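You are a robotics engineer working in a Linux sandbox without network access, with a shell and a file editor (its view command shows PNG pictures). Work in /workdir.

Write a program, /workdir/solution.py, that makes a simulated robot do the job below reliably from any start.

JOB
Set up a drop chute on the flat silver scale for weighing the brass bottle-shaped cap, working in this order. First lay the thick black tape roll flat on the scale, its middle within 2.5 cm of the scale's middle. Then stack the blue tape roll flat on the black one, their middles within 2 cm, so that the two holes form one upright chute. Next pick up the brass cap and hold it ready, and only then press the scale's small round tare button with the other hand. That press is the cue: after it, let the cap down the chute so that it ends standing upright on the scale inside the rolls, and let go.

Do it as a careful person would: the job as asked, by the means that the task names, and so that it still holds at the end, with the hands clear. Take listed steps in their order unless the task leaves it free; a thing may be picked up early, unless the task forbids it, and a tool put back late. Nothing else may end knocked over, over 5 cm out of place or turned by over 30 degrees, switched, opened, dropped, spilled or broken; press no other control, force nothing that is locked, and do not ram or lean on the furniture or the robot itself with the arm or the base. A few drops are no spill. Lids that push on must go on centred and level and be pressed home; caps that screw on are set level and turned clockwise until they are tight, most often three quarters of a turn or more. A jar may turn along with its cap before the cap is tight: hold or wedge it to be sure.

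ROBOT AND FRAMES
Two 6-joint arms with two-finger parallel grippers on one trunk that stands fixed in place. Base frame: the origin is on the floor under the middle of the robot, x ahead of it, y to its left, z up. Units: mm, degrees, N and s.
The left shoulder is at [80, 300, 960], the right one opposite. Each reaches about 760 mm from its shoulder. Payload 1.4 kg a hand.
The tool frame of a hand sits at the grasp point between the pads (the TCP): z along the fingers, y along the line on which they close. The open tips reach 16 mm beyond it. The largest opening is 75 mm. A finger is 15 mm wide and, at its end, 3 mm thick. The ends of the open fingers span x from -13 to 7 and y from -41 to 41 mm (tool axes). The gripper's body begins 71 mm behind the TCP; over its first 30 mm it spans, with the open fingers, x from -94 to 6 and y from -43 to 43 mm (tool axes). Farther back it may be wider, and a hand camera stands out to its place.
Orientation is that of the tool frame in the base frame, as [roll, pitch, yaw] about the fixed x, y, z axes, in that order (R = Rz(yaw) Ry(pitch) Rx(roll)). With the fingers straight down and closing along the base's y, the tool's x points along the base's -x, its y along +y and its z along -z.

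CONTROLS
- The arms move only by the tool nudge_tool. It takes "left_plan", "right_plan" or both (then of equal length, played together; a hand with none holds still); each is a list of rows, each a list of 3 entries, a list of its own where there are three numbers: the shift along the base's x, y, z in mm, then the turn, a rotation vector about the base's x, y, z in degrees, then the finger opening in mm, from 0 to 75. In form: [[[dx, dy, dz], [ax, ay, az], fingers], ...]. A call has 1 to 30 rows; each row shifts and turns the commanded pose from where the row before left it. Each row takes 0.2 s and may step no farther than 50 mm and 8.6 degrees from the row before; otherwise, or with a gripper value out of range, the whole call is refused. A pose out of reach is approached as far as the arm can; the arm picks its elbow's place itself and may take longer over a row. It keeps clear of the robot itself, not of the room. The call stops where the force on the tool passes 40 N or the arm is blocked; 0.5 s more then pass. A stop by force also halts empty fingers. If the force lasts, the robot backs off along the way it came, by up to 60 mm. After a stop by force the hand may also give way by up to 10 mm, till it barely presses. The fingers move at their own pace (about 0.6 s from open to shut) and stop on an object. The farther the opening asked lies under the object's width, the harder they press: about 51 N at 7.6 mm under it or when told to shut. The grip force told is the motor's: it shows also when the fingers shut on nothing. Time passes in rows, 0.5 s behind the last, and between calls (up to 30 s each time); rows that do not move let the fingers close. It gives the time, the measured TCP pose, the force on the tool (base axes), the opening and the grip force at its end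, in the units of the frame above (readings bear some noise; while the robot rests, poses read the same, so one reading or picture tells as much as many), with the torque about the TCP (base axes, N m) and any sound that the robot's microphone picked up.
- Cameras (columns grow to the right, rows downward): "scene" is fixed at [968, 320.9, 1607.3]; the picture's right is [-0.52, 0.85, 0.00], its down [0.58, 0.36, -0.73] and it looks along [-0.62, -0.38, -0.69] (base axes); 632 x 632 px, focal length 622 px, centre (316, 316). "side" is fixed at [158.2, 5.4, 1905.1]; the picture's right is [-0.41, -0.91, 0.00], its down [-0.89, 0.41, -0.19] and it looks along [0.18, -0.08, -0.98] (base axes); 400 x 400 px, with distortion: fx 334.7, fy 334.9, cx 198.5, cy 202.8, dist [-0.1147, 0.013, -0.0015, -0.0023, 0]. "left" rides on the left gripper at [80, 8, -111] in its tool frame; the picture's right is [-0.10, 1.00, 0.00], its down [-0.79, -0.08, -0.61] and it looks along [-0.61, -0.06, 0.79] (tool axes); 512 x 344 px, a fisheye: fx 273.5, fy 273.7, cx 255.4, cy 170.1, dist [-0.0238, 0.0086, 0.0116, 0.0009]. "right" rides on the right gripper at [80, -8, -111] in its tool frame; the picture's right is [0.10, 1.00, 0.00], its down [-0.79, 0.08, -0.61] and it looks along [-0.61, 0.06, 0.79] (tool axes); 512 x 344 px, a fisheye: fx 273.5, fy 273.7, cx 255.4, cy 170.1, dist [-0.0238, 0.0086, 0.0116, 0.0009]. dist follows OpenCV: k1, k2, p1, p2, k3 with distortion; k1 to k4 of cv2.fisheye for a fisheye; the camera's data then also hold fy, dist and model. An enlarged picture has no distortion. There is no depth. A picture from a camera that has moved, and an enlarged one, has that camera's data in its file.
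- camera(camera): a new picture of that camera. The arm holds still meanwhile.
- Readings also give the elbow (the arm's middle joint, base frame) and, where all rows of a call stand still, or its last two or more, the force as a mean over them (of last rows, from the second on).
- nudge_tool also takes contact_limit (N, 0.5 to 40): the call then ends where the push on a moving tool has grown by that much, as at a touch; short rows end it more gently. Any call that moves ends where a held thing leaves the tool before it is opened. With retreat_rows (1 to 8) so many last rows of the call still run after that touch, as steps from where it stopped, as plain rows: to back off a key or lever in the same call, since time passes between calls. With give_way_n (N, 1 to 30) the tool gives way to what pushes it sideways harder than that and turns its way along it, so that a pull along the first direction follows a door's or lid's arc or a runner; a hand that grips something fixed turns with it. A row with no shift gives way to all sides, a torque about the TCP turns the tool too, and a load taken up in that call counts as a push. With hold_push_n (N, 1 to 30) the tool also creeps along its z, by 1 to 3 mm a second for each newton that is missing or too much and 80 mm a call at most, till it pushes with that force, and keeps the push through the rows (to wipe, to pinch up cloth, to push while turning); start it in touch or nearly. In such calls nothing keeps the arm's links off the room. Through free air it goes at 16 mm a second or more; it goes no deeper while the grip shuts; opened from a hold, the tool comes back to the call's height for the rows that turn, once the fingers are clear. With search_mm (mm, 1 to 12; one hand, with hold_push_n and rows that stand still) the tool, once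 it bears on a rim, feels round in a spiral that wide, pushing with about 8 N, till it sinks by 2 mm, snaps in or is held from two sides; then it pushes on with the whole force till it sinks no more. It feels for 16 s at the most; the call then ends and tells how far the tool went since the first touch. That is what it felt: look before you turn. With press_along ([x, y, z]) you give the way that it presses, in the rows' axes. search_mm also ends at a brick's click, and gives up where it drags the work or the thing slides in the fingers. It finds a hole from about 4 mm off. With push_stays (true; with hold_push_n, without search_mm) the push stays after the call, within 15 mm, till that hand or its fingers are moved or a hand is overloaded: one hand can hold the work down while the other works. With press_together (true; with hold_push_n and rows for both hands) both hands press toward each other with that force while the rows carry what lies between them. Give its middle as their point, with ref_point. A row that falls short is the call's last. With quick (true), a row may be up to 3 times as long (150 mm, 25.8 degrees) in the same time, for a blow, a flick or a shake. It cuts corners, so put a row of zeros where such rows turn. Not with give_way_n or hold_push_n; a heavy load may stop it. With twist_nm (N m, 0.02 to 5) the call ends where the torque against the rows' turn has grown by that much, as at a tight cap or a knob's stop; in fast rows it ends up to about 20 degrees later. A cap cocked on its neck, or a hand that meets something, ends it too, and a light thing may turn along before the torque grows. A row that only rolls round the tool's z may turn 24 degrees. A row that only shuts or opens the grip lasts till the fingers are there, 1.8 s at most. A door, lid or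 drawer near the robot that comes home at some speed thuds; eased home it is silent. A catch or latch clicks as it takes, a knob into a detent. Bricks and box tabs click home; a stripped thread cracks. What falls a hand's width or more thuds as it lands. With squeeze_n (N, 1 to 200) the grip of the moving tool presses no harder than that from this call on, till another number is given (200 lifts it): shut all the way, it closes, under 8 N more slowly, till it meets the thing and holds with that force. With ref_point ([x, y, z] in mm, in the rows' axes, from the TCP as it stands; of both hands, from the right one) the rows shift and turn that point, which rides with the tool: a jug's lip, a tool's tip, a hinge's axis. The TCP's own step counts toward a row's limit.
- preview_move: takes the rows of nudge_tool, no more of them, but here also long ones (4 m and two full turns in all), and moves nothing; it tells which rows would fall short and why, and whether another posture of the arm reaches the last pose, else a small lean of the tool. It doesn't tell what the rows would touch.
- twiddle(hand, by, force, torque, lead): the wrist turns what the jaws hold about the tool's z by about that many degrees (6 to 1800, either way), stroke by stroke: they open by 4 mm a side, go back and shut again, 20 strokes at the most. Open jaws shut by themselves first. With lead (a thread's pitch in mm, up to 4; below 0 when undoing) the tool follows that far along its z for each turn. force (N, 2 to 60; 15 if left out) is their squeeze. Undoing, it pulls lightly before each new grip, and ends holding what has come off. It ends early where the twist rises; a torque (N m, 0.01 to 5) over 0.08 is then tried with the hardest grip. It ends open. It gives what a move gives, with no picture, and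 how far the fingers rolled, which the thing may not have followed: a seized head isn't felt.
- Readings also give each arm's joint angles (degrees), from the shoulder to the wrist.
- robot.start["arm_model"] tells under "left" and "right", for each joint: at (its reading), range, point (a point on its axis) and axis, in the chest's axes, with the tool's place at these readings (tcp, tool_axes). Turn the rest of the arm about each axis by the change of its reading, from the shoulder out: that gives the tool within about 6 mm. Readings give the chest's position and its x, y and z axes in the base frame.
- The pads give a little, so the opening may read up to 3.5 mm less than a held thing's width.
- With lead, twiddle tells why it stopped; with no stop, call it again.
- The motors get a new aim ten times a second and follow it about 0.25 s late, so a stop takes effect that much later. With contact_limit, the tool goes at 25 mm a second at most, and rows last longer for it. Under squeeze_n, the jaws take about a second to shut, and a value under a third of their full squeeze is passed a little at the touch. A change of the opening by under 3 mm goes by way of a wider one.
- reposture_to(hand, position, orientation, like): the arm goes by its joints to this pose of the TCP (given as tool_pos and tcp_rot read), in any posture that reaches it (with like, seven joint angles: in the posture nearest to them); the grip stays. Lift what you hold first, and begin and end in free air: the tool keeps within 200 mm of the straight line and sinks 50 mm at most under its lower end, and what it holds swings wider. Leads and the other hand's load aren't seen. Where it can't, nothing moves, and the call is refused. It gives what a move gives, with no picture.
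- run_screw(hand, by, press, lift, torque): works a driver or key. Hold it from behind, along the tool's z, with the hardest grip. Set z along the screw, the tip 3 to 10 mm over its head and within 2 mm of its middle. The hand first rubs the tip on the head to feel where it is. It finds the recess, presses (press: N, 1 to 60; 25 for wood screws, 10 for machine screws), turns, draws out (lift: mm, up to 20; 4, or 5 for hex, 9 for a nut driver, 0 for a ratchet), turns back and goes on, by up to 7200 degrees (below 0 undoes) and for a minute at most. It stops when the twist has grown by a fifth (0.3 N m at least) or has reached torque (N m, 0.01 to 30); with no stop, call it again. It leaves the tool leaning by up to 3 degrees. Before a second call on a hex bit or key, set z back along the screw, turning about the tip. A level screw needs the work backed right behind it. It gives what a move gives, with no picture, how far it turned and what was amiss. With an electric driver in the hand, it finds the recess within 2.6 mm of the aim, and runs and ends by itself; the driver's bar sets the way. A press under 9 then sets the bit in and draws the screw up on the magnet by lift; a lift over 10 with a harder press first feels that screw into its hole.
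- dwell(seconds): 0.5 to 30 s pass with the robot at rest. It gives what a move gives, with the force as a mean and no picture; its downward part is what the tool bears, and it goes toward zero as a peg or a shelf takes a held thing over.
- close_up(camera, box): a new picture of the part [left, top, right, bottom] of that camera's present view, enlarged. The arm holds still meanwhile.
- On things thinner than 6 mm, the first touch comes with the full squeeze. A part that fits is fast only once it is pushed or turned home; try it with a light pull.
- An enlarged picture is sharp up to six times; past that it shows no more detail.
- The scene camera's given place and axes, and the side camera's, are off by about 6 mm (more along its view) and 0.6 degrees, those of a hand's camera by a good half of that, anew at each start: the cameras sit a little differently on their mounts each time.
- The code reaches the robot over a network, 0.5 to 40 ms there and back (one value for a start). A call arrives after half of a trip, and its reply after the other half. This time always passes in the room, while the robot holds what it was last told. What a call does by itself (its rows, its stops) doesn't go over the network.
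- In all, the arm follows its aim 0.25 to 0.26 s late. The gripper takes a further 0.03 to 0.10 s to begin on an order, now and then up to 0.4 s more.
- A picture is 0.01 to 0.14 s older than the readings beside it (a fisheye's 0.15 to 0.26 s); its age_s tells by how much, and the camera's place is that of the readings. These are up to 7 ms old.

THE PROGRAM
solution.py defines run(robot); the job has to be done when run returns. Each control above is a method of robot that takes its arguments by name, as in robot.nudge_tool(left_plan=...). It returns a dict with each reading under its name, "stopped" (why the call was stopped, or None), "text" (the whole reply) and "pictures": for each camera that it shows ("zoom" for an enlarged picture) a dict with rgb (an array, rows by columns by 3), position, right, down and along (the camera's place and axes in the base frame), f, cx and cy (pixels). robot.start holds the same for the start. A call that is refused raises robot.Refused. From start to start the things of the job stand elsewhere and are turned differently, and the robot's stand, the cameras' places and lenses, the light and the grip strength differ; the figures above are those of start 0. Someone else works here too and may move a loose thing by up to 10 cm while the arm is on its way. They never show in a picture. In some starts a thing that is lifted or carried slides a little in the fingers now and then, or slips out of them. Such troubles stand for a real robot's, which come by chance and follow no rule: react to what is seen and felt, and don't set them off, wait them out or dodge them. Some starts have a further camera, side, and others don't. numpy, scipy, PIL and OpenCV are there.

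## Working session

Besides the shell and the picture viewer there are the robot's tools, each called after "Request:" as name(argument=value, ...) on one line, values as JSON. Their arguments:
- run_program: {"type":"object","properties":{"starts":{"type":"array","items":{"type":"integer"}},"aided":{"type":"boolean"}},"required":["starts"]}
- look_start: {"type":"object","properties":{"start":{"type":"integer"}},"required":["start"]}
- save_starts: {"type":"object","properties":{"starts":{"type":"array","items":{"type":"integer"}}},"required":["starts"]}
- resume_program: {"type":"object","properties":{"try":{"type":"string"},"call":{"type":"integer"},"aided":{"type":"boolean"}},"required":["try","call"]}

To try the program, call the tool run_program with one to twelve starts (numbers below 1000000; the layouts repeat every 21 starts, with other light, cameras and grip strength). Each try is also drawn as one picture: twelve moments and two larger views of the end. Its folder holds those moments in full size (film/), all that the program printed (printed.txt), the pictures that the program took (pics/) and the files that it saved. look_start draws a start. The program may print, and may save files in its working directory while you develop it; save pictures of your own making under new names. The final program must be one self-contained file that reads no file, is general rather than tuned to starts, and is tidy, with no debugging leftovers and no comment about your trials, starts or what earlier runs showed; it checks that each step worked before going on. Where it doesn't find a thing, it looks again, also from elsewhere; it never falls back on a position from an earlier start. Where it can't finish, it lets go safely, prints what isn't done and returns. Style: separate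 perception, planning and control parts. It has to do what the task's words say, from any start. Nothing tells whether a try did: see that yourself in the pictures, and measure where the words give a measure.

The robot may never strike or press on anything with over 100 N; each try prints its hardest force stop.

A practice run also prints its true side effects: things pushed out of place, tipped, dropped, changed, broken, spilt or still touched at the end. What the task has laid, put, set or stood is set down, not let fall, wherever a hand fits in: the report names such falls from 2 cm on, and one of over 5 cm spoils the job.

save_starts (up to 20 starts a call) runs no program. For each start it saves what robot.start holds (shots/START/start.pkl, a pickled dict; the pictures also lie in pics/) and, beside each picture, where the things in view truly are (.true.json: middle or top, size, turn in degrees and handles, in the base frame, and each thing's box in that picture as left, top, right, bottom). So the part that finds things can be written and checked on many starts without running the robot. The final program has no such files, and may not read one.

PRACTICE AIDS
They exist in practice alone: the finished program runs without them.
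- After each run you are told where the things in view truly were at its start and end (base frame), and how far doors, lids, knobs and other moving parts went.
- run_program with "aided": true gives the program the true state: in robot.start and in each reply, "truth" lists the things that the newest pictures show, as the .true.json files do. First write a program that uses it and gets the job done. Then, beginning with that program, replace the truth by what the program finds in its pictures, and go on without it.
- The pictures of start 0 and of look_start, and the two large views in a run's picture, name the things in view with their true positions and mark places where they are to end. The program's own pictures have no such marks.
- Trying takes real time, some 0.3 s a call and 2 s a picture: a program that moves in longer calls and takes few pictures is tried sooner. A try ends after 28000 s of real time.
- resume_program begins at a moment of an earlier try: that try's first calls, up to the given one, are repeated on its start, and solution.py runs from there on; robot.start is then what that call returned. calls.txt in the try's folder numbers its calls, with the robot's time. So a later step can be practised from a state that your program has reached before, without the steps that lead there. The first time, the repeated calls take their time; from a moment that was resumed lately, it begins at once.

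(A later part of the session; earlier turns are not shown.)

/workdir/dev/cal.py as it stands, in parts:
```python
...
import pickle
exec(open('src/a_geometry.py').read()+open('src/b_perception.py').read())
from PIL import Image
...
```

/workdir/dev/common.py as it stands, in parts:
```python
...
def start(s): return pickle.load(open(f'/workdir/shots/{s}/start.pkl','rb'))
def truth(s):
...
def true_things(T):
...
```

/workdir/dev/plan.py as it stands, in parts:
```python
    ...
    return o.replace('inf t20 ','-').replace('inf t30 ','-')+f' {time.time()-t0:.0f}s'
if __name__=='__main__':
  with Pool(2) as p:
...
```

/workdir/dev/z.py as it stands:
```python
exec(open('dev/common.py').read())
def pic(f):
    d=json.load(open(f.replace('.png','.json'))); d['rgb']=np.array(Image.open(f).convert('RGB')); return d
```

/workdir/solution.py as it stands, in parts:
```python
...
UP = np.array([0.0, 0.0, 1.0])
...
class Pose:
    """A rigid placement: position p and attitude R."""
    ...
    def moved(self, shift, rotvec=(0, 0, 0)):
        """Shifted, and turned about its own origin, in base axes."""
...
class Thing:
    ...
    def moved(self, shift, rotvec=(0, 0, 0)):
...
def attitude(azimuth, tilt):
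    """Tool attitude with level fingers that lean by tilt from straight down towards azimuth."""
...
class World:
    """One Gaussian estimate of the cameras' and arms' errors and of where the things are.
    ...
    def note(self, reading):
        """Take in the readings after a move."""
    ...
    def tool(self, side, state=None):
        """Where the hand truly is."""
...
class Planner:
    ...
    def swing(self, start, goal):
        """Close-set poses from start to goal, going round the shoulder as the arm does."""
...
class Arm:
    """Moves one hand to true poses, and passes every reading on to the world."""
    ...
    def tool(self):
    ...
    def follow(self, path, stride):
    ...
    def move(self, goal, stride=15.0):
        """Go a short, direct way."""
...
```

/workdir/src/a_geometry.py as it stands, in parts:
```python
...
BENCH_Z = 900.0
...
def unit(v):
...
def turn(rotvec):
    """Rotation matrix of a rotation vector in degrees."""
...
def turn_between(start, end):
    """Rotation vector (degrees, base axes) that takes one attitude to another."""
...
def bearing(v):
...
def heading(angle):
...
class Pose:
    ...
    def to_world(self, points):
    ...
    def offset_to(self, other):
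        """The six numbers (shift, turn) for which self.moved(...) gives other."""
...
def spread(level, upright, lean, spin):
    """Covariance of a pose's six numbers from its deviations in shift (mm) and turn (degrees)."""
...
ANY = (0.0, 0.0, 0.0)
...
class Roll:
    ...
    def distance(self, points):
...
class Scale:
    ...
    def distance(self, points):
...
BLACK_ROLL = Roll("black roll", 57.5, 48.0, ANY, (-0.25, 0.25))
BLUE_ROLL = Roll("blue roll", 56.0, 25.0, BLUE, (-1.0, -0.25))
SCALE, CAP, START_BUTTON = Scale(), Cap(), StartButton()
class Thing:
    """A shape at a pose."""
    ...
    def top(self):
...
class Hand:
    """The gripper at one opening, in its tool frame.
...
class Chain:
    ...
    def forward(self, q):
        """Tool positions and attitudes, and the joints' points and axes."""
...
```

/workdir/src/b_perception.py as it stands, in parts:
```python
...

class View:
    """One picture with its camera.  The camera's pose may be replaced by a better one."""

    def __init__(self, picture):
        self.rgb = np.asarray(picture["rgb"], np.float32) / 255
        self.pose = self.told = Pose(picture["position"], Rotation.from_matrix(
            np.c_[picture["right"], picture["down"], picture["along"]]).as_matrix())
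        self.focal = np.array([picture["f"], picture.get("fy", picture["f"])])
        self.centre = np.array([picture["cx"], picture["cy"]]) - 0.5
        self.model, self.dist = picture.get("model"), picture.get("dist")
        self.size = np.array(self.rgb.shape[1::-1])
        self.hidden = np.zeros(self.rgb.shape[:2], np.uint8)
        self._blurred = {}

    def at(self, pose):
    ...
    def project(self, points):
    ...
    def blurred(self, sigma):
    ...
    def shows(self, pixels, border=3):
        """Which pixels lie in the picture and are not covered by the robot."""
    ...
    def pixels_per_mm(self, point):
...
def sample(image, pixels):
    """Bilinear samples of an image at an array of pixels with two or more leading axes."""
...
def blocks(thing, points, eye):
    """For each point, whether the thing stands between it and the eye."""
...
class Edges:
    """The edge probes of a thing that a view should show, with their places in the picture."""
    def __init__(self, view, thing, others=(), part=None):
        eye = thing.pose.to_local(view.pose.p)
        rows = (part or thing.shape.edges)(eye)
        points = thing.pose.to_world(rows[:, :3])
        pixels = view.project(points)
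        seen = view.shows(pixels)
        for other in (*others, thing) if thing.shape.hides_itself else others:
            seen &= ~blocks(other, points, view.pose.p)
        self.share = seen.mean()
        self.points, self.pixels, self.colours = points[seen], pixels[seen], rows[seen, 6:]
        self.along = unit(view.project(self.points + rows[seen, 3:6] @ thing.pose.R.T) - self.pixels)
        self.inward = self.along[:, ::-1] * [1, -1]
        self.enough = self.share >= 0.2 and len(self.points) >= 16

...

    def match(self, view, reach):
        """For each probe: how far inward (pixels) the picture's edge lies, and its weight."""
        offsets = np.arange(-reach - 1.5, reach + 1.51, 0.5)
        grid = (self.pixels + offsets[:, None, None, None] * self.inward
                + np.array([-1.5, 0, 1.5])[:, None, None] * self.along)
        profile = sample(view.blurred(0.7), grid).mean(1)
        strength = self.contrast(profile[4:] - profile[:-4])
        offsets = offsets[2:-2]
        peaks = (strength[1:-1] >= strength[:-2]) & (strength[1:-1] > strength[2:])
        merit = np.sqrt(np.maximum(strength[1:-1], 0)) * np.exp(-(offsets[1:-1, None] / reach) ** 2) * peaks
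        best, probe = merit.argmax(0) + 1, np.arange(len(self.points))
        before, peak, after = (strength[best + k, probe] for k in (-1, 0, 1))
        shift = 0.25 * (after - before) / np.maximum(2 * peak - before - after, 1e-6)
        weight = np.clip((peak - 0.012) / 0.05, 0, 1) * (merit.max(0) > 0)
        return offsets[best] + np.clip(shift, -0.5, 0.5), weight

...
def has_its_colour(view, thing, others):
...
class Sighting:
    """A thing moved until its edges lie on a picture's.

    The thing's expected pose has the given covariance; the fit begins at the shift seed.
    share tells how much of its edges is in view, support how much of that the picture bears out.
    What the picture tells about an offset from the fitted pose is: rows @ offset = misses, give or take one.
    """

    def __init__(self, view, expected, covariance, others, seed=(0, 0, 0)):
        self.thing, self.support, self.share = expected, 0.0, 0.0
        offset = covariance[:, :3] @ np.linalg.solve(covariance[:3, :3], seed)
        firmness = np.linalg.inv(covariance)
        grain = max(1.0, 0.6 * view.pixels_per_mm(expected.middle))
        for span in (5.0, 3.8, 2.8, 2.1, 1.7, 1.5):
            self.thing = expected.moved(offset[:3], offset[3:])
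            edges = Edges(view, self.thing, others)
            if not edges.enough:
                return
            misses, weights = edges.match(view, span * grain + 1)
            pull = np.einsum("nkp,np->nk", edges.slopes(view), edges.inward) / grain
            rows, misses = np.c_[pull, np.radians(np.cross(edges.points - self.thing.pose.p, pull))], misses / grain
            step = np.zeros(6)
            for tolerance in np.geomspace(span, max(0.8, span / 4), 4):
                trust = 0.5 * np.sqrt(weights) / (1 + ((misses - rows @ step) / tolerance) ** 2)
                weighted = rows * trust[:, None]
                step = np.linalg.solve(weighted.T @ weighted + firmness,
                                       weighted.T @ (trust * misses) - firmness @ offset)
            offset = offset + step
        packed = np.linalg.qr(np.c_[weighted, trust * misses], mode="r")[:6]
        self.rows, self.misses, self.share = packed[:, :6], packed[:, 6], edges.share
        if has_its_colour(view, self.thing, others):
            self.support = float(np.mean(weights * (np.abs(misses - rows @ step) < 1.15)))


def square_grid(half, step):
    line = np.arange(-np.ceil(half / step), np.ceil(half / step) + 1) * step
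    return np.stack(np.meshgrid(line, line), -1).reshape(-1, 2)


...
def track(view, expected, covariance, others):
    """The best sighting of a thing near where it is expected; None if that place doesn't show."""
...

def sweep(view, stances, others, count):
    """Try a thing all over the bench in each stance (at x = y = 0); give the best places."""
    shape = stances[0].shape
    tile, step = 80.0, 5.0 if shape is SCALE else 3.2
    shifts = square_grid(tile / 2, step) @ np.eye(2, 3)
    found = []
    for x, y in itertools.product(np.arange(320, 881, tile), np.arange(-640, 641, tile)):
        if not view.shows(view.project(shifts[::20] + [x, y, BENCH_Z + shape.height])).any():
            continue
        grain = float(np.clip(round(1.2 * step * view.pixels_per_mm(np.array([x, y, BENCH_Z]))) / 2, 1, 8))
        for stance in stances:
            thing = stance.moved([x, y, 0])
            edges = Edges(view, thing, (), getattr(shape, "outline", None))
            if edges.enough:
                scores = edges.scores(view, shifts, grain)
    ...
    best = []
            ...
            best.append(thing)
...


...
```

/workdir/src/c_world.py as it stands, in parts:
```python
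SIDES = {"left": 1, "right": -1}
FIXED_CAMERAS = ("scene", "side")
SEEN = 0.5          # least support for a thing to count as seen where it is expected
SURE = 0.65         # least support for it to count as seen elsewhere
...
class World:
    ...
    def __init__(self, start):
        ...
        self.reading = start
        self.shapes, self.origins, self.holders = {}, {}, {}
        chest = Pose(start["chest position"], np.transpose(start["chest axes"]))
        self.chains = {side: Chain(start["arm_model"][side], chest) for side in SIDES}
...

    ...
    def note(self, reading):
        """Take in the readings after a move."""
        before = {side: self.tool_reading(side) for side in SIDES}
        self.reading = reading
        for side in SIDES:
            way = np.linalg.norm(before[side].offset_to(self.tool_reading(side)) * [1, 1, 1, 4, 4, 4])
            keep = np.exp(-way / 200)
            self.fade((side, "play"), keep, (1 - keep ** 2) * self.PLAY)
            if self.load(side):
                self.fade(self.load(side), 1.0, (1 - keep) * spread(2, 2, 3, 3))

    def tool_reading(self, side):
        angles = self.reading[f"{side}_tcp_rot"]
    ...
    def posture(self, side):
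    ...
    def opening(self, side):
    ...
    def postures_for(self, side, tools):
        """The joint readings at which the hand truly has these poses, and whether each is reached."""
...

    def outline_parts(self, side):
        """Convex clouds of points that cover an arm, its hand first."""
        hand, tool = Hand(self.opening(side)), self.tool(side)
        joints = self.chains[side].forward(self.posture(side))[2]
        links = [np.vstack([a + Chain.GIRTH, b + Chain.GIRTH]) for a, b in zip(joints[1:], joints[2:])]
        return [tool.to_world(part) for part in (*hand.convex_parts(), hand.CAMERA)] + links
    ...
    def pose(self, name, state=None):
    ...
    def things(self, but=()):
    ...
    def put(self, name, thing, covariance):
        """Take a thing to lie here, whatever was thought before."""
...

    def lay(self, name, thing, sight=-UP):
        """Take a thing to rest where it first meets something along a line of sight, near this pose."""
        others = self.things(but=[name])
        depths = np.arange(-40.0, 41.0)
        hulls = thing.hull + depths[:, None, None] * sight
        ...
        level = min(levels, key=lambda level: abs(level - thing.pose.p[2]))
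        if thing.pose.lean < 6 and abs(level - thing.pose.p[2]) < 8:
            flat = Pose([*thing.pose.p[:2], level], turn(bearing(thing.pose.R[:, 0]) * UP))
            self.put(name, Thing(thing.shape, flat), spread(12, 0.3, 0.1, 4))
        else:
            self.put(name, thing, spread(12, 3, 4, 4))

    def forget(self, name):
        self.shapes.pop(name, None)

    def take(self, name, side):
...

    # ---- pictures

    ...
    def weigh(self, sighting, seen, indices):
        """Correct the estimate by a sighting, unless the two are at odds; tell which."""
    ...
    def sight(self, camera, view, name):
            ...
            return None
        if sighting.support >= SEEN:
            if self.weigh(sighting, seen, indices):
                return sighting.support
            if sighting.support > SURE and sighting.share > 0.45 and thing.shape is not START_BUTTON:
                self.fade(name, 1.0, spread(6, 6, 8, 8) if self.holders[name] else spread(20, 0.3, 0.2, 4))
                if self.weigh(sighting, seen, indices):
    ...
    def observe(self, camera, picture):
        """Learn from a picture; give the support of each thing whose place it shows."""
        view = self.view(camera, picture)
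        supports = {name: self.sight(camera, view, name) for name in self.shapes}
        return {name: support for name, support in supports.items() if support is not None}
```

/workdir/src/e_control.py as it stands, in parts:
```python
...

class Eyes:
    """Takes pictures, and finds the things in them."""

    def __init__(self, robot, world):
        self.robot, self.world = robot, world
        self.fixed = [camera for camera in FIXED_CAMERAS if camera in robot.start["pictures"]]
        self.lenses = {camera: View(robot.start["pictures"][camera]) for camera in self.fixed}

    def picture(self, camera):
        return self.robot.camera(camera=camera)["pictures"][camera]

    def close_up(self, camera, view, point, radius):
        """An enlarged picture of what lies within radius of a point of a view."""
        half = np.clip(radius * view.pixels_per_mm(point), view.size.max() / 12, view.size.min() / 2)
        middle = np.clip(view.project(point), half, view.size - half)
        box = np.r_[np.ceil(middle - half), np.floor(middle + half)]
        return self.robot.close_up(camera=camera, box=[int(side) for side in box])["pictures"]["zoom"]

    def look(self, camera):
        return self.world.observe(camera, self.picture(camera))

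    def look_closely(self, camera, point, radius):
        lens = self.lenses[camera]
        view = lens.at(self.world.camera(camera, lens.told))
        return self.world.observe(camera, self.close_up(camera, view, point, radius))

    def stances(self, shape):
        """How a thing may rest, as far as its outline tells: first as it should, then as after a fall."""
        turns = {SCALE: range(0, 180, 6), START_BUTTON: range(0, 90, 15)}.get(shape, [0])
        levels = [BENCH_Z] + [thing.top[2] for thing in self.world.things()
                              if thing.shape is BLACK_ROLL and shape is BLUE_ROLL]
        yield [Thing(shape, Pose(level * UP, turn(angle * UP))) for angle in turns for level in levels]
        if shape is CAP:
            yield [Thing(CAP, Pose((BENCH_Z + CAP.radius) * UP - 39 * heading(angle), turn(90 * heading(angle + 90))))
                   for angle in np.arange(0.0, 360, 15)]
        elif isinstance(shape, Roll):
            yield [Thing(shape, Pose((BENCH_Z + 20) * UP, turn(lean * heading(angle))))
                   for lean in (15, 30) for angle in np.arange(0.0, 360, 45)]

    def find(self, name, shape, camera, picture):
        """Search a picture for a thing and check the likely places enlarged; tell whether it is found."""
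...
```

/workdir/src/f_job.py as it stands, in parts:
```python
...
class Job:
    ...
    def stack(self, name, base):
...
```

View /workdir/dev/v.png

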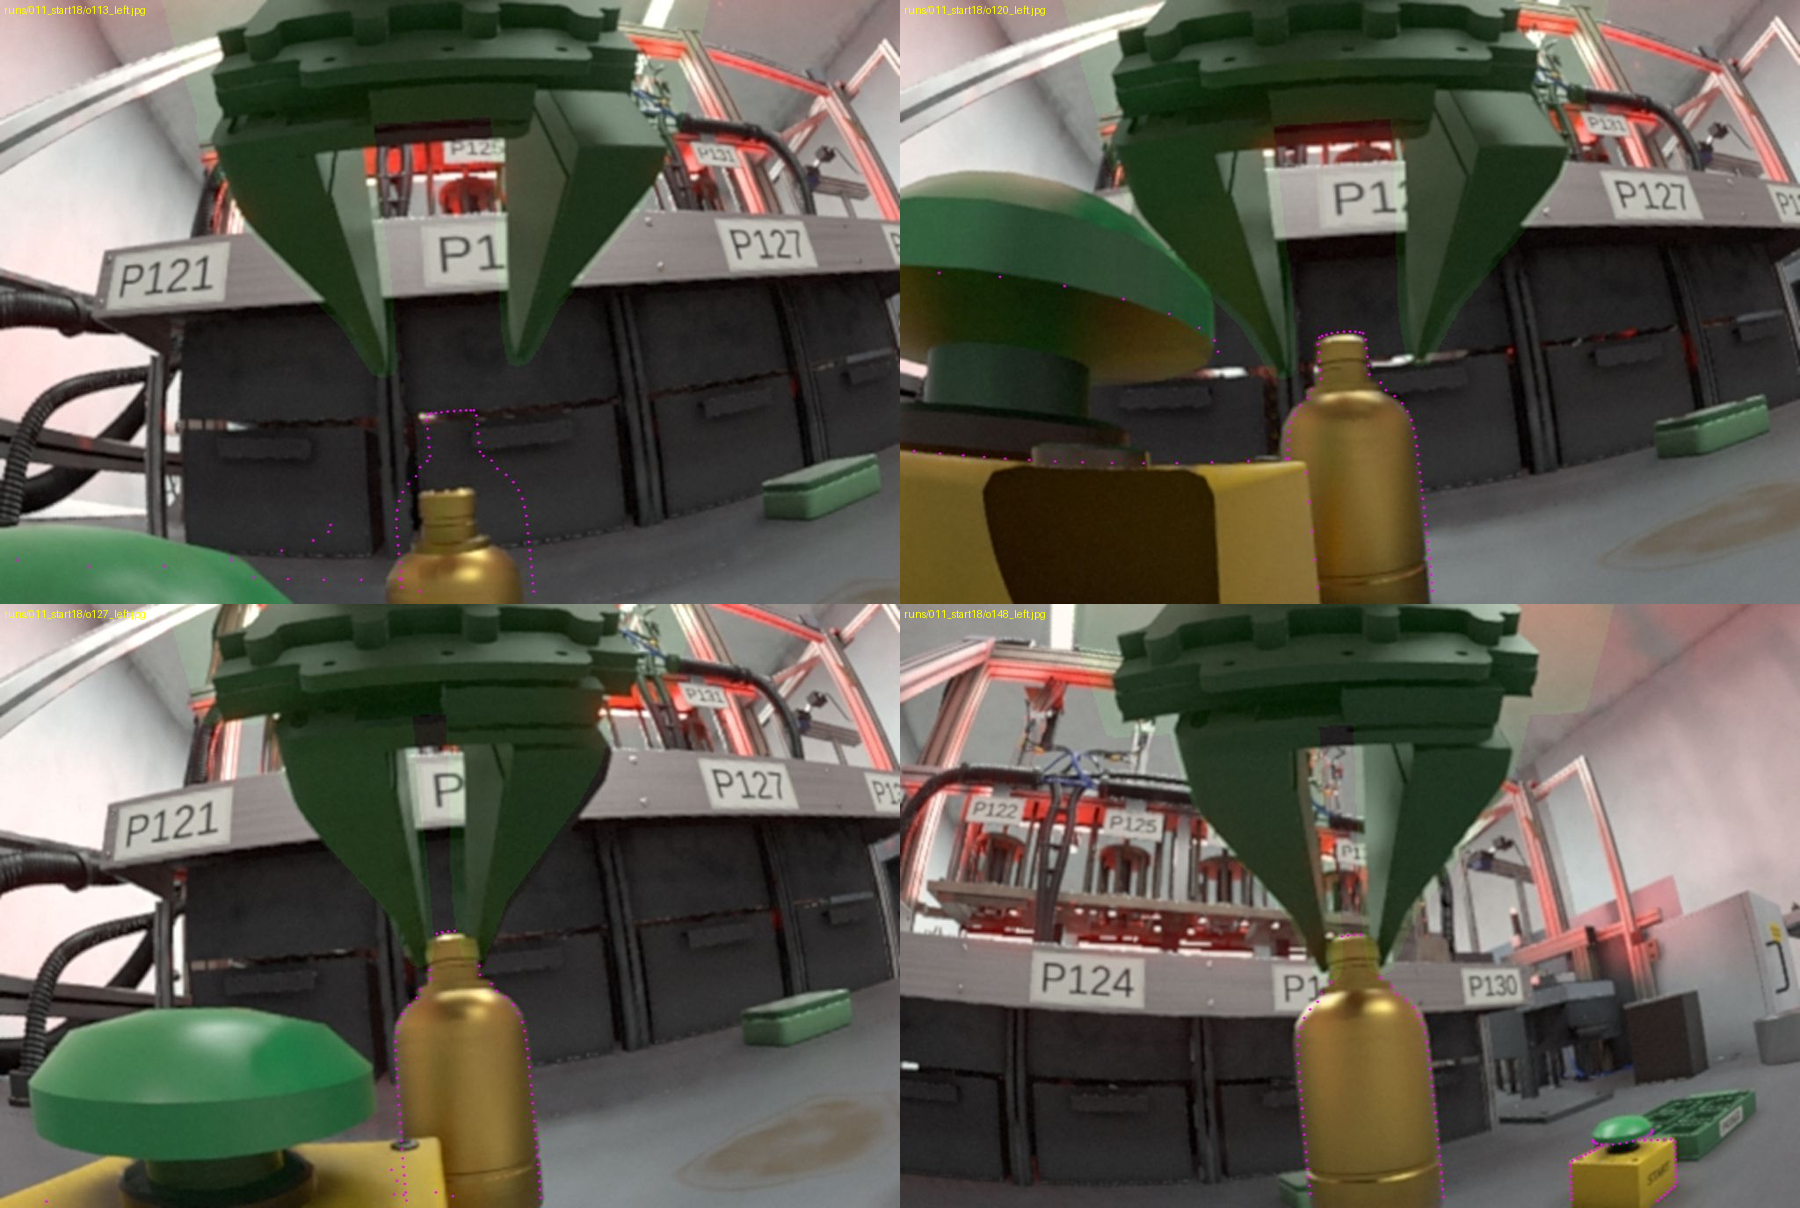

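```bash
cd /workdir && cat src/*.py > solution.py && cat >> solution.py <<'E'


def run(robot):
    world = World(robot.start); arm = Arm(robot, world, "left")
    def poll(n=6):
        out = [np.array(world.reading["left_tool_pos"])]
        for _ in range(n):
            r = robot.dwell(seconds=0.5); world.note(r); out.append(np.array(r["left_tool_pos"]))
        print(" t", r["t"], "z", [round(o[2], 1) for o in out], "x", [round(o[0], 1) for o in out])
    arm.opening = 40.0
    goal = Pose([765, 209, 1050], attitude(-3, 70))
    arm.follow(arm.planner.swing(arm.tool, goal), 33); poll()
    for dz, stride in ((-25, 15), (25, 15), (-25, 6), (25, 6), (-8, 15), (8, 15), (-8, 4), (8, 4)):
        print(dz, stride); arm.move(arm.tool.moved(dz * UP), stride); poll(4)
    goal = Pose([600, 209, 1050], attitude(-3, 50))
    arm.follow(arm.planner.swing(arm.tool, goal), 33); poll(4)
    for dz, stride in ((-25, 15), (25, 15)):
        print(dz, stride); arm.move(arm.tool.moved(dz * UP), stride); poll(4)
E
```

```text
(no output)
```

Request:
resume_program(try="011_start18", call=14)

```text
start 18: the program ran to its end; ended at 112 s after 62 calls; force stops 0; side effects: none; picture: runs/012_start18/film.png
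truly, at the start (base frame, mm): duct tape middle [555.0, 302.0, 924.0], turned 126.0 degrees; parts scale middle [574.0, 51.0, 909.0], turned -29.0 degrees; masking tape middle [471.0, -310.0, 912.0], turned -159.0 degrees; brass master cap middle [769.0, 211.0, 939.0], turned 18.0 degrees; parts scale tare button middle [580.0, -51.0, 919.0], slid to -0.0 (shut 0.0, open 2.0); right start button middle [685.0, -255.0, 962.0], slid to -0.0 (shut 0.0, open 4.0); left start button middle [685.0, 255.0, 962.0], slid to -0.0 (shut 0.0, open 4.0); count button middle [290.0, 690.0, 984.0], slid to -0.0 (shut 0.0, open 4.0); ring lift switch middle [410.0, 690.0, 987.0], turned to 0.0 degrees (shut 0.0, open 60.0); pocket tray middle [718.0, -460.0, 915.0], turned -93.0 degrees
truly, at the end (base frame, mm): duct tape middle [555.0, 302.0, 924.0], turned 126.0 degrees; parts scale middle [574.0, 51.0, 909.0], turned -29.0 degrees; masking tape middle [471.0, -310.0, 912.0], turned -159.0 degrees; brass master cap middle [769.0, 211.0, 939.0], turned 18.0 degrees; parts scale tare button middle [580.0, -51.0, 919.0], slid to -0.0 (shut 0.0, open 2.0); left start button middle [685.0, 255.0, 962.0], slid to -0.0 (shut 0.0, open 4.0); right start button middle [685.0, -255.0, 962.0], slid to -0.0 (shut 0.0, open 4.0)
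truly, parts that move: parts scale tare button slides from 0 (shut) to 2 (open) mm: -0 at the start, -0 to -0 on the way, -0 at the end; right start button slides from 0 (shut) to 4 (open) mm: -0 at the start, -0 to -0 on the way, -0 at the end; left start button slides from 0 (shut) to 4 (open) mm: -0 at the start, -0 to -0 on the way, -0 at the end; count button slides from 0 (shut) to 4 (open) mm: -0 at the start, -0 to -0 on the way, -0 at the end; ring lift switch turns from 0 (shut) to 60 (open) degrees: 0 at the start, 0 to 0 on the way, 0 at the end
.7)] x [np.float64(754.7), np.float64(755.3), np.float64(755.3), np.float64(755.3), np.float64(755.3), np.float64(755.3), np.float64(755.5)]
-25 15
 t 51.7 z [np.float64(1016.6), np.float64(1016.5), np.float64(1016.5), np.float64(1016.4), np.float64(1016.4)] x [np.float64(756.3), np.float64(756.3), np.float64(756.3), np.float64(756.2), np.float64(756.2)]
25 15
 t 57.6 z [np.float64(1047.8), np.float64(1051.7), np.float64(1051.8), np.float64(1051.9), np.float64(1052.0)] x [np.float64(754.9), np.float64(755.2), np.float64(755.3), np.float64(755.3), np.float64(755.3)]
-25 6
 t 64.0 z [np.float64(1010.5), np.float64(1010.5), np.float64(1010.6), np.float64(1010.6), np.float64(1010.7)] x [np.float64(756.2), np.float64(756.1), np.float64(756.1), np.float64(756.1), np.float64(756.1)]
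25 6
 t 70.5 z [np.float64(1050.5), np.float64(1050.6), np.float64(1050.7), np.float64(1050.8), np.float64(1050.9)] x [np.float64(754.7), np.float64(754.7), np.float64(754.7), np.float64(754.7), np.float64(754.8)]
-8 15
 t 76.0 z [np.float64(1026.0), np.float64(1026.0), np.float64(1026.0), np.float64(1026.0), np.float64(1026.0)] x [np.float64(756.3), np.float64(756.3), np.float64(756.2), np.float64(756.2), np.float64(756.2)]
8 15
 t 81.5 z [np.float64(1059.2), np.float64(1059.2), np.float64(1059.2), np.float64(1059.2), np.float64(1059.2)] x [np.float64(754.5), np.float64(754.5), np.float64(754.5), np.float64(754.5), np.float64(754.6)]
-8 4
 t 87.5 z [np.float64(1025.8), np.float64(1025.8), np.float64(1025.9), np.float64(1026.0), np.float64(1026.0)] x [np.float64(755.9), np.float64(755.8), np.float64(755.8), np.float64(755.8), np.float64(755.8)]
8 4
 t 93.6 z [np.float64(1054.7), np.float64(1054.7), np.float64(1054.8), np.float64(1054.8), np.float64(1054.8)] x [np.float64(755.1), np.float64(755.1), np.float64(755.1), np.float64(755.1), np.float64(755.1)]
 t 100.1 z [np.float64(1042.9), np.float64(1039.7), np.float64(1039.7), np.float64(1039.6), np.float64(1039.6)] x [np.float64(606.1), np.float64(604.8), np.float64(604.7), np.float64(604.7), np.float64(604.6)]
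-25 15
 t 106.0 z [np.float64(1011.8), np.float64(1011.8), np.float64(1011.8), np.float64(1011.8), np.float64(1011.8)] x [np.float64(601.2), np.float64(601.1), np.float64(601.1), np.float64(601.1), np.float64(601.0)]
25 15
 t 111.8 z [np.float64(1041.4), np.float64(1041.5), np.float64(1041.5), np.float64(1041.6), np.float64(1041.7)] x [np.float64(600.8), np.float64(600.9), np.float64(600.9), np.float64(600.9), np.float64(600.9)]
```

```bash
cd /workdir && python - <<'E'
def sub(path, pairs):
    s=open(path).read()
    for a,b in pairs:
        assert s.count(a)==1,(path,a,s.count(a))
        s=s.replace(a,b)
    open(path,'w').write(s)

sub('src/b_perception.py',[
('''        points = thing.pose.to_world(rows[:, :3])
        pixels = view.project(points)
        seen = view.shows(pixels)
        for other in (*others, thing) if thing.shape.hides_itself else others:
            seen &= ~blocks(other, points, view.pose.p)
        self.share = seen.mean()
''','''        if thing.shape.hides_itself:
            rows = rows[~blocks(thing, thing.pose.to_world(rows[:, :3]), view.pose.p)]
        points = thing.pose.to_world(rows[:, :3])
        pixels = view.project(points)
        seen = view.shows(pixels)
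        for other in others:
            seen &= ~blocks(other, points, view.pose.p)
            if {thing.shape, other.shape} == {CAP, START_BUTTON}:        # yellow against yellow
                rows[blocks(other, points + 900 * unit(points - view.pose.p), view.pose.p), 6:] = ANY
        self.share = seen.sum() / max(len(seen), 1)
'''),
('''    def match(self, view, reach):
        """For each probe: how far inward (pixels) the picture's edge lies, and its weight."""
        offsets = np.arange(-reach - 1.5, reach + 1.51, 0.5)
        grid = (self.pixels + offsets[:, None, None, None] * self.inward
                + np.array([-1.5, 0, 1.5])[:, None, None] * self.along)
        profile = sample(view.blurred(0.7), grid).mean(1)
''','''    def match(self, view, reach, grain):
        """For each probe: how far inward the picture's edge lies (in grains of pixels), and its weight."""
        offsets = np.arange(-reach - 1.5, reach + 1.51, 0.5)
        grid = self.pixels + grain * (offsets[:, None, None, None] * self.inward
                                      + np.array([-1.5, 0, 1.5])[:, None, None] * self.along)
        profile = sample(view.blurred(0.7 * round(grain)), grid).mean(1)
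'''),
('''    The thing's expected pose has the given covariance; the fit begins at the shift seed.
    share tells how much of its edges is in view, support how much of that the picture bears out.
    What the picture tells about an offset from the fitted pose is: rows @ offset = misses, give or take one.
''','''    The thing's expected pose has the given covariance; the fit begins at the shift seed.
    share tells how much of its edges is in view, support how much of that the picture bears out.
    About an offset from the fitted pose the picture tells: rows @ offset = misses, give or take one.
'''),
('edges.match(view, span * grain + 1)','edges.match(view, span + 1, grain)'),
('''            rows, misses = np.c_[pull, np.radians(np.cross(edges.points - self.thing.pose.p, pull))], misses / grain
''','''            rows = np.c_[pull, np.radians(np.cross(edges.points - self.thing.pose.p, pull))]
'''),
('''(np.abs(misses - rows @ step) < 1.15)))
''','''(np.abs(misses - rows @ step) < 1.15)))

    @property
    def merit(self):
        """The support, marked down where little of the thing is in view."""
        return self.support * min(self.share / 0.7, 1.0)
'''),
])
s=open('src/b_perception.py').read()
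s=s[:s.index('def sweep')]+'''def sweep(view, stances, others, places):
    """Try a thing around each place of the bench in each stance (at x = y = 0); give the best fits."""
    shape = stances[0].shape
    step = 5.0 if shape is SCALE else 3.2
    shifts = square_grid(TILE / 2, step) @ np.eye(2, 3)
    found = []
    for place in places:
        if view.shows(view.project(shifts[::20] + place + (BENCH_Z + shape.height / 2) * UP)).any():
            grain = float(np.clip(round(1.2 * step * view.pixels_per_mm(place + BENCH_Z * UP)) / 2, 1, 8))
            for thing in (stance.moved(place) for stance in stances):
                edges = Edges(view, thing, (), getattr(shape, "outline", None))
                if edges.enough:
                    scores = edges.scores(view, shifts, grain)
                    found.append((scores.max(), thing.moved(shifts[scores.argmax()])))
    best = []
    for _, thing in sorted(found, key=lambda entry: -entry[0]):
        if (len(best) < 6 and all(np.linalg.norm(thing.middle - other.middle) > 12 for other in best)
                and all(other.distance(thing.middle) > 0 for other in others)
                and has_its_colour(view, thing, others) and Edges(view, thing, others).share > 0.35):
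            best.append(thing)
    return best


def search(view, stances, others, near=None):
    """The poses in which a picture may show a thing: anywhere on the bench, or only near a point."""
    places = BENCH_TILES
    if near is not None:
        places = places[np.linalg.norm((places - near)[:, :2], axis=1) < 210]
    candidates = sweep(view, stances, others, places)
    if stances[0].shape is SCALE:
        candidates += [thing.moved(0, 180 * UP) for thing in candidates]
    sightings = [Sighting(view, thing, spread(8, 5, 1, 6), others) for thing in candidates]
    return [sighting.thing for sighting in sightings if sighting.merit > 0.4]


def agreement(views, thing, others):
    """How far these views together speak for (above 0) or against a thing's being about here."""
    sightings = [track(view, thing, spread(5, 3, 2, 3), others) for view in views]
    return sum((sighting.support - 0.4) * max(sighting.share, 0.3) for sighting in sightings if sighting)


'''
s=s.replace('''class View:
''','''TILE = 80.0
BENCH_TILES = np.array([(x, y, 0.0) for x in np.arange(320, 881, TILE) for y in np.arange(-640, 641, TILE)])


class View:
''',1)
open('src/b_perception.py','w').write(s)

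sub('src/c_world.py',[
('''        self.shapes, self.origins, self.holders = {}, {}, {}
''','''        self.shapes, self.origins, self.holders, self.last_seen = {}, {}, {}, {}
'''),
('''        """Take in the readings after a move."""
        before = {side: self.tool_reading(side) for side in SIDES}
        self.reading = reading
        for side in SIDES:
            way = np.linalg.norm(before[side].offset_to(self.tool_reading(side)) * [1, 1, 1, 4, 4, 4])
''','''        """Take in new readings; tell how far the hands have moved since the last."""
        before = {side: self.tool_reading(side) for side in SIDES}
        self.reading = reading
        ways = {side: np.linalg.norm(before[side].offset_to(self.tool_reading(side)) * [1, 1, 1, 4, 4, 4])
                for side in SIDES}
        for side, way in ways.items():
'''),
('''(1 - keep) * spread(2, 2, 3, 3))
''','''(1 - keep) * spread(2, 2, 3, 3))
        return max(ways.values())
'''),
('''    def outline_parts(self, side):
        """Convex clouds of points that cover an arm, its hand first."""
        hand, tool = Hand(self.opening(side)), self.tool(side)
        joints = self.chains[side].forward(self.posture(side))[2]
''','''    def outline_parts(self, side, tool=None):
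        """Convex clouds of points that cover an arm, its hand first: as it is, or with the hand at tool."""
        q = self.postures_for(side, [tool])[0][0] if tool else self.posture(side)
        hand, tool = Hand(self.opening(side)), tool or self.tool(side)
        joints = self.chains[side].forward(q)[2]
'''),
('''    def lay(self, name, thing, sight=-UP):
        """Take a thing to rest where it first meets something along a line of sight, near this pose."""
        others = self.things(but=[name])
        depths''','''    def rested(self, thing, eye):
        """A thing seen from an eye, shifted along the line of sight to where it rests on something."""
        others, sight = self.things(), unit(thing.middle - eye)
        depths'''),
('''        if thing.pose.lean < 6 and abs(level - thing.pose.p[2]) < 8:
            flat = Pose([*thing.pose.p[:2], level], turn(bearing(thing.pose.R[:, 0]) * UP))
            self.put(name, Thing(thing.shape, flat), spread(12, 0.3, 0.1, 4))
        else:
            self.put(name, thing, spread(12, 3, 4, 4))

    def forget(self, name):
        self.shapes.pop(name, None)
''','''        if thing.pose.lean < 5 and abs(level - thing.pose.p[2]) < 8:
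            return Thing(thing.shape, Pose([*thing.pose.p[:2], level], turn(bearing(thing.pose.R[:, 0]) * UP)))
        return thing

    def forget(self, name):
        if name in self.shapes:
            self.last_seen[name] = self.thing(name).middle
            del self.shapes[name]
'''),
('''        if sighting.support >= SEEN:
            if self.weigh(sighting, seen, indices):
                return sighting.support
            if sighting.support > SURE and sighting.share > 0.45 and thing.shape is not START_BUTTON:
''','''        if sighting.support >= (SEEN if sighting.share > 0.45 else SURE):
            if self.weigh(sighting, seen, indices):
                return sighting.support
            large = thing.shape.size * view.pixels_per_mm(thing.middle) > 50
            if sighting.merit > SURE and large and thing.shape is not START_BUTTON:
'''),
('''        view = self.view(camera, picture)
        supports = {name: self.sight(camera, view, name) for name in self.shapes}
''','''        def prominence(name):
            thing = self.thing(name)
            return Edges(view, thing, self.things(but=[name])).share ** 2 * view.pixels_per_mm(thing.middle)

        view = self.view(camera, picture)
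        supports = {name: self.sight(camera, view, name) for name in sorted(self.shapes, key=prominence)[::-1]}
'''),
])

s=open('src/e_control.py').read()
s=s[:s.index('class Eyes')]+'''class Eyes:
    """Takes pictures, and finds the things in them."""

    def __init__(self, robot, world):
        self.robot, self.world = robot, world
        self.fixed = [camera for camera in FIXED_CAMERAS if camera in robot.start["pictures"]]
        self.lenses = {camera: View(robot.start["pictures"][camera]) for camera in self.fixed}

    def picture(self, camera):
        """A picture taken with the arms at rest."""
        for _ in range(4):
            reply = self.robot.camera(camera=camera)
            if self.world.note(reply) < 2.0:
                break
            self.world.note(self.robot.dwell(seconds=0.5))
        return reply["pictures"][camera]

    def close_up(self, camera, view, point, radius):
        """An enlarged picture of what lies within radius of a point of a view."""
        half = np.clip(radius * view.pixels_per_mm(point), view.size.max() / 12, view.size.min() / 2)
        middle = np.clip(view.project(point), half, view.size - half)
        box = np.r_[np.ceil(middle - half), np.floor(middle + half)]
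        reply = self.robot.close_up(camera=camera, box=[int(side) for side in box])
        self.world.note(reply)
        return reply["pictures"]["zoom"]

    def look(self, camera):
        return self.world.observe(camera, self.picture(camera))

    def look_closely(self, camera, thing):
        lens = self.lenses[camera]
        view = lens.at(self.world.camera(camera, lens.told))
        return self.world.observe(camera, self.close_up(camera, view, thing.middle, thing.shape.size + 40))

    def stances(self, shape, fallen):
        """How a thing may rest, as far as its outline tells: as it should, and as after a fall."""
        turns = {SCALE: range(0, 180, 6), START_BUTTON: range(0, 90, 15)}.get(shape, [0])
        levels = [BENCH_Z] + [thing.top[2] for thing in self.world.things()
                              if thing.shape is BLACK_ROLL and shape is BLUE_ROLL]
        yield [Thing(shape, Pose(level * UP, turn(angle * UP))) for angle in turns for level in levels]
        if fallen and shape is CAP:
            yield [Thing(CAP, Pose((BENCH_Z + CAP.radius) * UP - 39 * heading(angle), turn(90 * heading(angle + 90))))
                   for angle in np.arange(0.0, 360, 15)]
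        elif fallen and isinstance(shape, Roll):
            yield [Thing(shape, Pose((BENCH_Z + lean) * UP, turn(lean * heading(angle))))
                   for lean in (15, 30) for angle in np.arange(0.0, 360, 45)]

    def find(self, name, shape, pictures, fallen=False, near=None):
        """Search pictures for a thing, and check the place on which they agree best in an enlarged one."""
        views = {camera: self.world.view(camera, picture) for camera, picture in pictures.items()}
        others = self.world.things()
        for camera, view in views.items():
            likely = [self.world.rested(thing, view.pose.p) for stances in self.stances(shape, fallen)
                      for thing in search(view, stances, others, near)]
            ratings = {thing: agreement(views.values(), thing, others) for thing in likely}
            likely = sorted((thing for thing in likely if ratings[thing] > 0), key=ratings.get, reverse=True)
            while likely:
                here = [thing for thing in likely if np.linalg.norm(thing.middle - likely[0].middle) < 30]
                likely = [thing for thing in likely if thing not in here]
                zoom = self.world.view(camera, self.close_up(camera, view, here[0].middle, shape.size + 30))
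                best = max(here, key=lambda thing: ratings[thing] + 2 * agreement([zoom], thing, others))
                sighting = track(zoom, best, spread(5, 3, 2, 3), others)
                if sighting and sighting.merit > 0.6:
                    best = self.world.rested(sighting.thing, view.pose.p)
                    self.world.put(name, best, spread(12, 3, 4, 4) if best.pose.lean else spread(12, 0.3, 0.1, 4))
                    self.world.sight(camera, zoom, name)
                    return True
        return False


'''
open('src/e_control.py','w').write(s)
E
cat > dev/det.py <<'E'
exec(open('dev/common.py').read())
from multiprocessing import Pool
class Fake:
    def __init__(s,d): s.start=d; s.n=0
    def close_up(s,camera,box):
        s.n+=1
        p=dict(s.start['pictures'][camera]); v=View(p); l,t,r,b=box; N=632; z=N/(r-l)
        q={k:p[k] for k in('position','right','down','along')}; q.update(f=p['f']*z,cx=(p['cx']-l)*z,cy=(p['cy']-t)*z)
        u,w=np.meshgrid(np.arange(N),np.arange(N)); rays=np.stack([(u+.5-q['cx'])/q['f'],(w+.5-q['cy'])/q['f'],np.ones((N,N))],-1)
        px=v.project(v.pose.to_world(rays*500)).astype(np.float32)
        q['rgb']=cv2.remap(np.asarray(p['rgb']),px,None,cv2.INTER_CUBIC)
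        return {**s.start,'pictures':{'zoom':q}}
def job(s):
    d=start(s); W=World(d); R=Fake(d); E=Eyes(R,W); T=true_things(truth(s)); o=f'{s:2d} {"S" if "side" in E.fixed else " "}'
    for n,sh in [('b1',START_BUTTON),('b2',START_BUTTON),('blue',BLUE_ROLL),('black',BLACK_ROLL),('cap',CAP),('scale',SCALE)]:
        t0=time.time(); ok=E.find(n,sh,{c:d['pictures'][c] for c in E.fixed})
        if ok:
            c=[t for t in T.values() if t.shape is sh]; e=min(np.linalg.norm(t.middle-W.thing(n).middle) for t in c)
            a=abs(turn_between(c[0].pose.R,W.pose(n).R)[2]) if sh is SCALE else 0
            o+=f' {n}:{e:.0f}'+('!!!' if e>30 or a>8 or W.pose(n).lean>2 else '')
        else: o+=f' {n}:MISSED'
        o+=f'({time.time()-t0:.0f}s)'
    return o+f' zooms {R.n}'
if __name__=='__main__':
  with Pool(2) as p:
    for o in p.imap(job,[int(a) for a in sys.argv[1:]] or range(40)): print(o,flush=True)
E
time python dev/det.py
```

```text
 0 S b1:13(4s) b2:16(4s) blue:11(2s) black:11(2s) cap:12(1s) scale:10(8s) zooms 6
 1 S b1:520!!!(3s) b2:24(3s) blue:15(1s) black:18(2s) cap:MISSED(3s) scale:17(8s) zooms 8
 2 S b1:12(5s) b2:8(4s) blue:8(2s) black:10(2s) cap:MISSED(3s) scale:9(10s) zooms 7
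 3 S b1:511!!!(4s) b2:9(4s) blue:7(2s) black:6(2s) cap:MISSED(4s) scale:6(11s) zooms 9
 4 S b1:2(3s) b2:4(3s) blue:1(1s) black:5(1s) cap:2(1s) scale:2(7s) zooms 6
 5 S b1:518!!!(3s) b2:MISSED(7s) blue:15(1s) black:11(1s) cap:8(1s) scale:13(7s) zooms 6
 6 S b1:2(5s) b2:508!!!(5s) blue:5(3s) black:3(2s) cap:MISSED(3s) scale:5(12s) zooms 7
 7 S b1:5(4s) b2:4(4s) blue:4(2s) black:2(2s) cap:MISSED(3s) scale:4(9s) zooms 7
 8 S b1:8(4s) b2:6(4s) blue:7(2s) black:6(2s) cap:MISSED(3s) scale:6(10s) zooms 7
 9 S b1:500!!!(4s) b2:MISSED(9s) blue:7(2s) black:7(2s) cap:MISSED(3s) scale:6(10s) zooms 8
10 S b1:8(3s) b2:2(7s) blue:7(1s) black:4(1s) cap:4(1s) scale:6(7s) zooms 6
11 S b1:14(4s) b2:10(4s) blue:10(2s) black:13(2s) cap:MISSED(3s) scale:13(10s) zooms 7
12 S b1:517!!!(4s) b2:9(4s) blue:8(2s) black:7(2s) cap:MISSED(4s) scale:7(11s) zooms 10
13 S b1:512!!!(4s) b2:13(4s) blue:8(2s) black:12(2s) cap:MISSED(3s) scale:10(8s) zooms 7
14 S b1:6(3s) b2:MISSED(8s) blue:4(1s) black:3(1s) cap:3(1s) scale:4(6s) zooms 6
15 S b1:11(3s) b2:1(3s) blue:MISSED(4s) black:3(1s) cap:3(1s) scale:6(8s) zooms 7
16 S b1:513!!!(3s) b2:11(7s) blue:3(1s) black:5(1s) cap:7(1s) scale:4(8s) zooms 6
17 S b1:18(4s) b2:522!!!(5s) blue:11(2s) black:12(2s) cap:MISSED(3s) scale:12(10s) zooms 7
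18 S b1:5(4s) b2:4(4s) blue:3(2s) black:3(2s) cap:4(1s) scale:3(8s) zooms 6
19 S b1:10(3s) b2:MISSED(7s) blue:9(2s) black:10(2s) cap:MISSED(3s) scale:8(8s) zooms 8
20 S b1:517!!!(4s) b2:MISSED(9s) blue:4(2s) black:3(2s) cap:MISSED(3s) scale:3(10s) zooms 10
21 S b1:17(4s) b2:MISSED(10s) blue:17(2s) black:17(2s) cap:MISSED(5s) scale:15(10s) zooms 14
22 S b1:513!!!(3s) b2:16(3s) blue:11(2s) black:13(2s) cap:12(1s) scale:12(9s) zooms 6
23 S b1:8(3s) b2:6(3s) blue:9(1s) black:9(1s) cap:9(1s) scale:9(6s) zooms 6
24 S b1:23(5s) b2:520!!!(5s) blue:20(3s) black:13(2s) cap:MISSED(3s) scale:MISSED(25s) zooms 13
25 S b1:4(4s) b2:9(4s) blue:4(2s) black:8(2s) cap:MISSED(3s) scale:5(10s) zooms 7
26 S b1:522!!!(3s) b2:22(4s) blue:16(2s) black:17(2s) cap:MISSED(3s) scale:16(8s) zooms 7
27 S b1:515!!!(4s) b2:17(4s) blue:17(2s) black:14(2s) cap:14(1s) scale:15(11s) zooms 6
28 S b1:16(4s) b2:13(3s) blue:12(2s) black:12(2s) cap:MISSED(3s) scale:11(9s) zooms 7
29 S b1:4(4s) b2:2(4s) blue:3(2s) black:1(2s) cap:MISSED(3s) scale:2(10s) zooms 7
30 S b1:12(5s) b2:514!!!(4s) blue:9(3s) black:6(2s) cap:MISSED(3s) scale:6(11s) zooms 8
31 S b1:18(4s) b2:11(4s) blue:13(2s) black:13(2s) cap:MISSED(3s) scale:12(9s) zooms 8
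32 S b1:5(4s) b2:5(4s) blue:3(2s) black:1(2s) cap:MISSED(2s) scale:2(9s) zooms 7
33 S b1:511!!!(3s) b2:MISSED(7s) blue:2(1s) black:6(1s) cap:11(1s) scale:4(7s) zooms 6
34 S b1:500!!!(4s) b2:17(4s) blue:11(2s) black:15(2s) cap:MISSED(3s) scale:12(9s) zooms 7
35 S b1:6(7s) b2:MISSED(7s) blue:15(1s) black:10(1s) cap:11(1s) scale:12(5s) zooms 9
36 S b1:19(3s) b2:19(3s) blue:19(1s) black:18(2s) cap:MISSED(3s) scale:19(8s) zooms 9
37 S b1:513!!!(3s) b2:MISSED(7s) blue:4(1s) black:2(1s) cap:2(1s) scale:4(6s) zooms 6
38 S b1:7(3s) b2:521!!!(3s) blue:7(1s) black:5(2s) cap:MISSED(3s) scale:6(7s) zooms 7
39 S b1:23(4s) b2:19(4s) blue:16(2s) black:15(2s) cap:MISSED(2s) scale:14(9s) zooms 7
real	7m55.128s
user	15m30.529s
sys	0m6.456s
```

```bash
cd /workdir && cat > dev/capz.py <<'E'
exec(open('dev/z.py').read())
for run in sorted(glob.glob('runs/01[01]_start*')):
    s=int(run.split('start')[1]); T=true_things(truth(s)); cap=T['brass master cap']; d=start(s); o=f'{s:2d} buttons known {sum("button" in n for n in T)}'
    others=[t for n,t in T.items() if t is not cap]
    v=View(d['pictures']['scene']); sg=track(v,cap,spread(8,3,2,2),others); o+=f' base {sg.support:.2f}/{sg.share:.2f}' if sg else ' base -'
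    if sg:
        for f in sorted(glob.glob(run+'/pics/00*_zoom.png')):
            z=View(pic(f))
            if np.linalg.norm(z.pose.p-v.pose.p)<5 and np.linalg.norm(z.project(sg.thing.middle)-z.size/2)<100:
                a=track(z,sg.thing,spread(5,3,2,3),others); o+=f' zoom {a.support:.2f}/{a.share:.2f}'; break
    print(o)
E
python dev/capz.py
```

```text
 1 buttons known 1 base 0.90/1.00 zoom 0.84/1.00
 2 buttons known 2 base 0.79/1.00 zoom 0.79/1.00
 3 buttons known 1 base 0.84/1.00 zoom 0.75/1.00
 5 buttons known 1 base 0.84/1.00 zoom 0.84/1.00
 6 buttons known 1 base 0.91/1.00 zoom 0.85/1.00
 7 buttons known 2 base 0.84/1.00 zoom 0.85/1.00
10 buttons known 2 base 0.84/1.00 zoom 0.82/1.00
11 buttons known 2 base 0.78/1.00 zoom 0.78/1.00
12 buttons known 1 base 0.70/1.00 zoom 0.65/1.00
13 buttons known 1 base 0.86/1.00 zoom 0.88/1.00
14 buttons known 2 base 0.86/1.00 zoom 0.80/1.00
15 buttons known 2 base 0.79/1.00 zoom 0.85/1.00
16 buttons known 1 base 0.80/1.00 zoom 0.86/1.00
17 buttons known 1 base 0.81/1.00 zoom 0.80/1.00
18 buttons known 2 base 0.88/1.00 zoom 0.84/1.00
20 buttons known 1 base 0.79/1.00 zoom 0.75/1.00
 8 buttons known 2 base 0.76/1.00 zoom 0.81/1.00
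 9 buttons known 1 base 0.79/1.00 zoom 0.86/1.00
```

```bash
cd /workdir && cat > dev/dbg.py <<'E'
exec(open('dev/det.py').read().split("def job")[0])
for s in map(int,sys.argv[1:]):
    d=start(s); W=World(d); R=Fake(d); E=Eyes(R,W); T=true_things(truth(s)); cap=T['brass master cap']
    views={c:W.view(c,d['pictures'][c]) for c in E.fixed}; others=[t for t in T.values() if t is not cap]
    for n,t in T.items():
        if t is not cap: W.put(n,t,spread(1,1,1,1))
    for c,v in views.items():
        for t in search(v,next(E.stances(CAP,False)),others):
            r=W.rested(t,v.pose.p); z=W.view(c,E.close_up(c,v,r.middle,CAP.size+30)); a=track(z,r,spread(5,3,2,3),others)
            print(s,c,t.middle-cap.middle,r.middle-cap.middle,[round(agreement([x],r,others),2) for x in views.values()],a and (round(a.support,2),round(a.share,2)), round(z.pixels_per_mm(r.middle),1))
E
python dev/dbg.py 2 3 7 8 11 12
```

```text
2 scene [-8.9 -6.2 -1. ] [-8.9 -6.8  0. ] [np.float64(0.38), np.float64(0.09)] (0.49, np.float64(1.0)) 3.9
2 side [14.3  2.3 -0.3] [14.4  2.3  0. ] [np.float64(0.4), np.float64(0.24)] (0.5, np.float64(1.0)) 3.3
3 scene [ 9.5 -1.  -1.8] [ 8.6 -0.4  0. ] [np.float64(0.46), np.float64(0.18)] (0.65, np.float64(1.0)) 4.1
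3 side [ 13.  -11.5  -0.5] [ 12.8 -11.6   0. ] [np.float64(0.48), np.float64(0.19)] (0.23, np.float64(1.0)) 3.2
3 side [ 133.7 -583.2   -1.5] [ 120.5 -568.4   33.3] [np.float64(0.0), np.float64(0.13)] (0.27, np.float64(0.81)) 3.2
7 scene [-0.1  3.1 -1.7] [0.8 2.3 0. ] [np.float64(0.34), np.float64(0.48)] (0.41, np.float64(1.0)) 4.4
7 side [-0.3  1.9 -0.7] [-0.5  1.9  0. ] [np.float64(0.32), np.float64(0.46)] (0.28, np.float64(1.0)) 3.7
8 scene [-1.1  8.1 -1.3] [-0.4  8.   0. ] [np.float64(0.36), np.float64(0.15)] (0.32, np.float64(1.0)) 4.4
8 scene [ -56.6 -332.2   -1. ] [ -36.8 -320.1   31.6] [np.float64(-0.02), np.float64(0.05)] (0.24, np.float64(1.0)) 4.4
8 side [-1.  -6.3 -0.3] [-0.9 -6.3  0. ] [np.float64(0.36), np.float64(0.22)] (0.16, np.float64(1.0)) 3.0
11 scene [ -7.4 -11.3  -2.9] [ -5.3 -14.6   0. ] [np.float64(0.29), np.float64(0.03)] (0.43, np.float64(1.0)) 4.4
11 side [-0.3  6.4  0. ] [-0.2  6.4  0. ] [np.float64(0.39), np.float64(0.07)] (0.28, np.float64(1.0)) 3.9
12 scene [ 5.6  6.9 -0.8] [5.1 7.3 0. ] [np.float64(0.3), np.float64(0.06)] (0.42, np.float64(1.0)) 3.7
12 scene [ -30.3 -431.2   -1.9] [ -42.5 -415.4   11.4] [np.float64(0.03), np.float64(-0.4)] (0.31, np.float64(1.0)) 3.2
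12 scene [   7.  -394.8   -2.9] [   4.3 -391.8    0. ] [np.float64(0.03), np.float64(0.02)] (0.25, np.float64(1.0)) 3.1
12 side [8.2 1.1 0.1] [8.2 1.2 0. ] [np.float64(0.3), np.float64(0.04)] (0.12, np.float64(1.0)) 4.0
```

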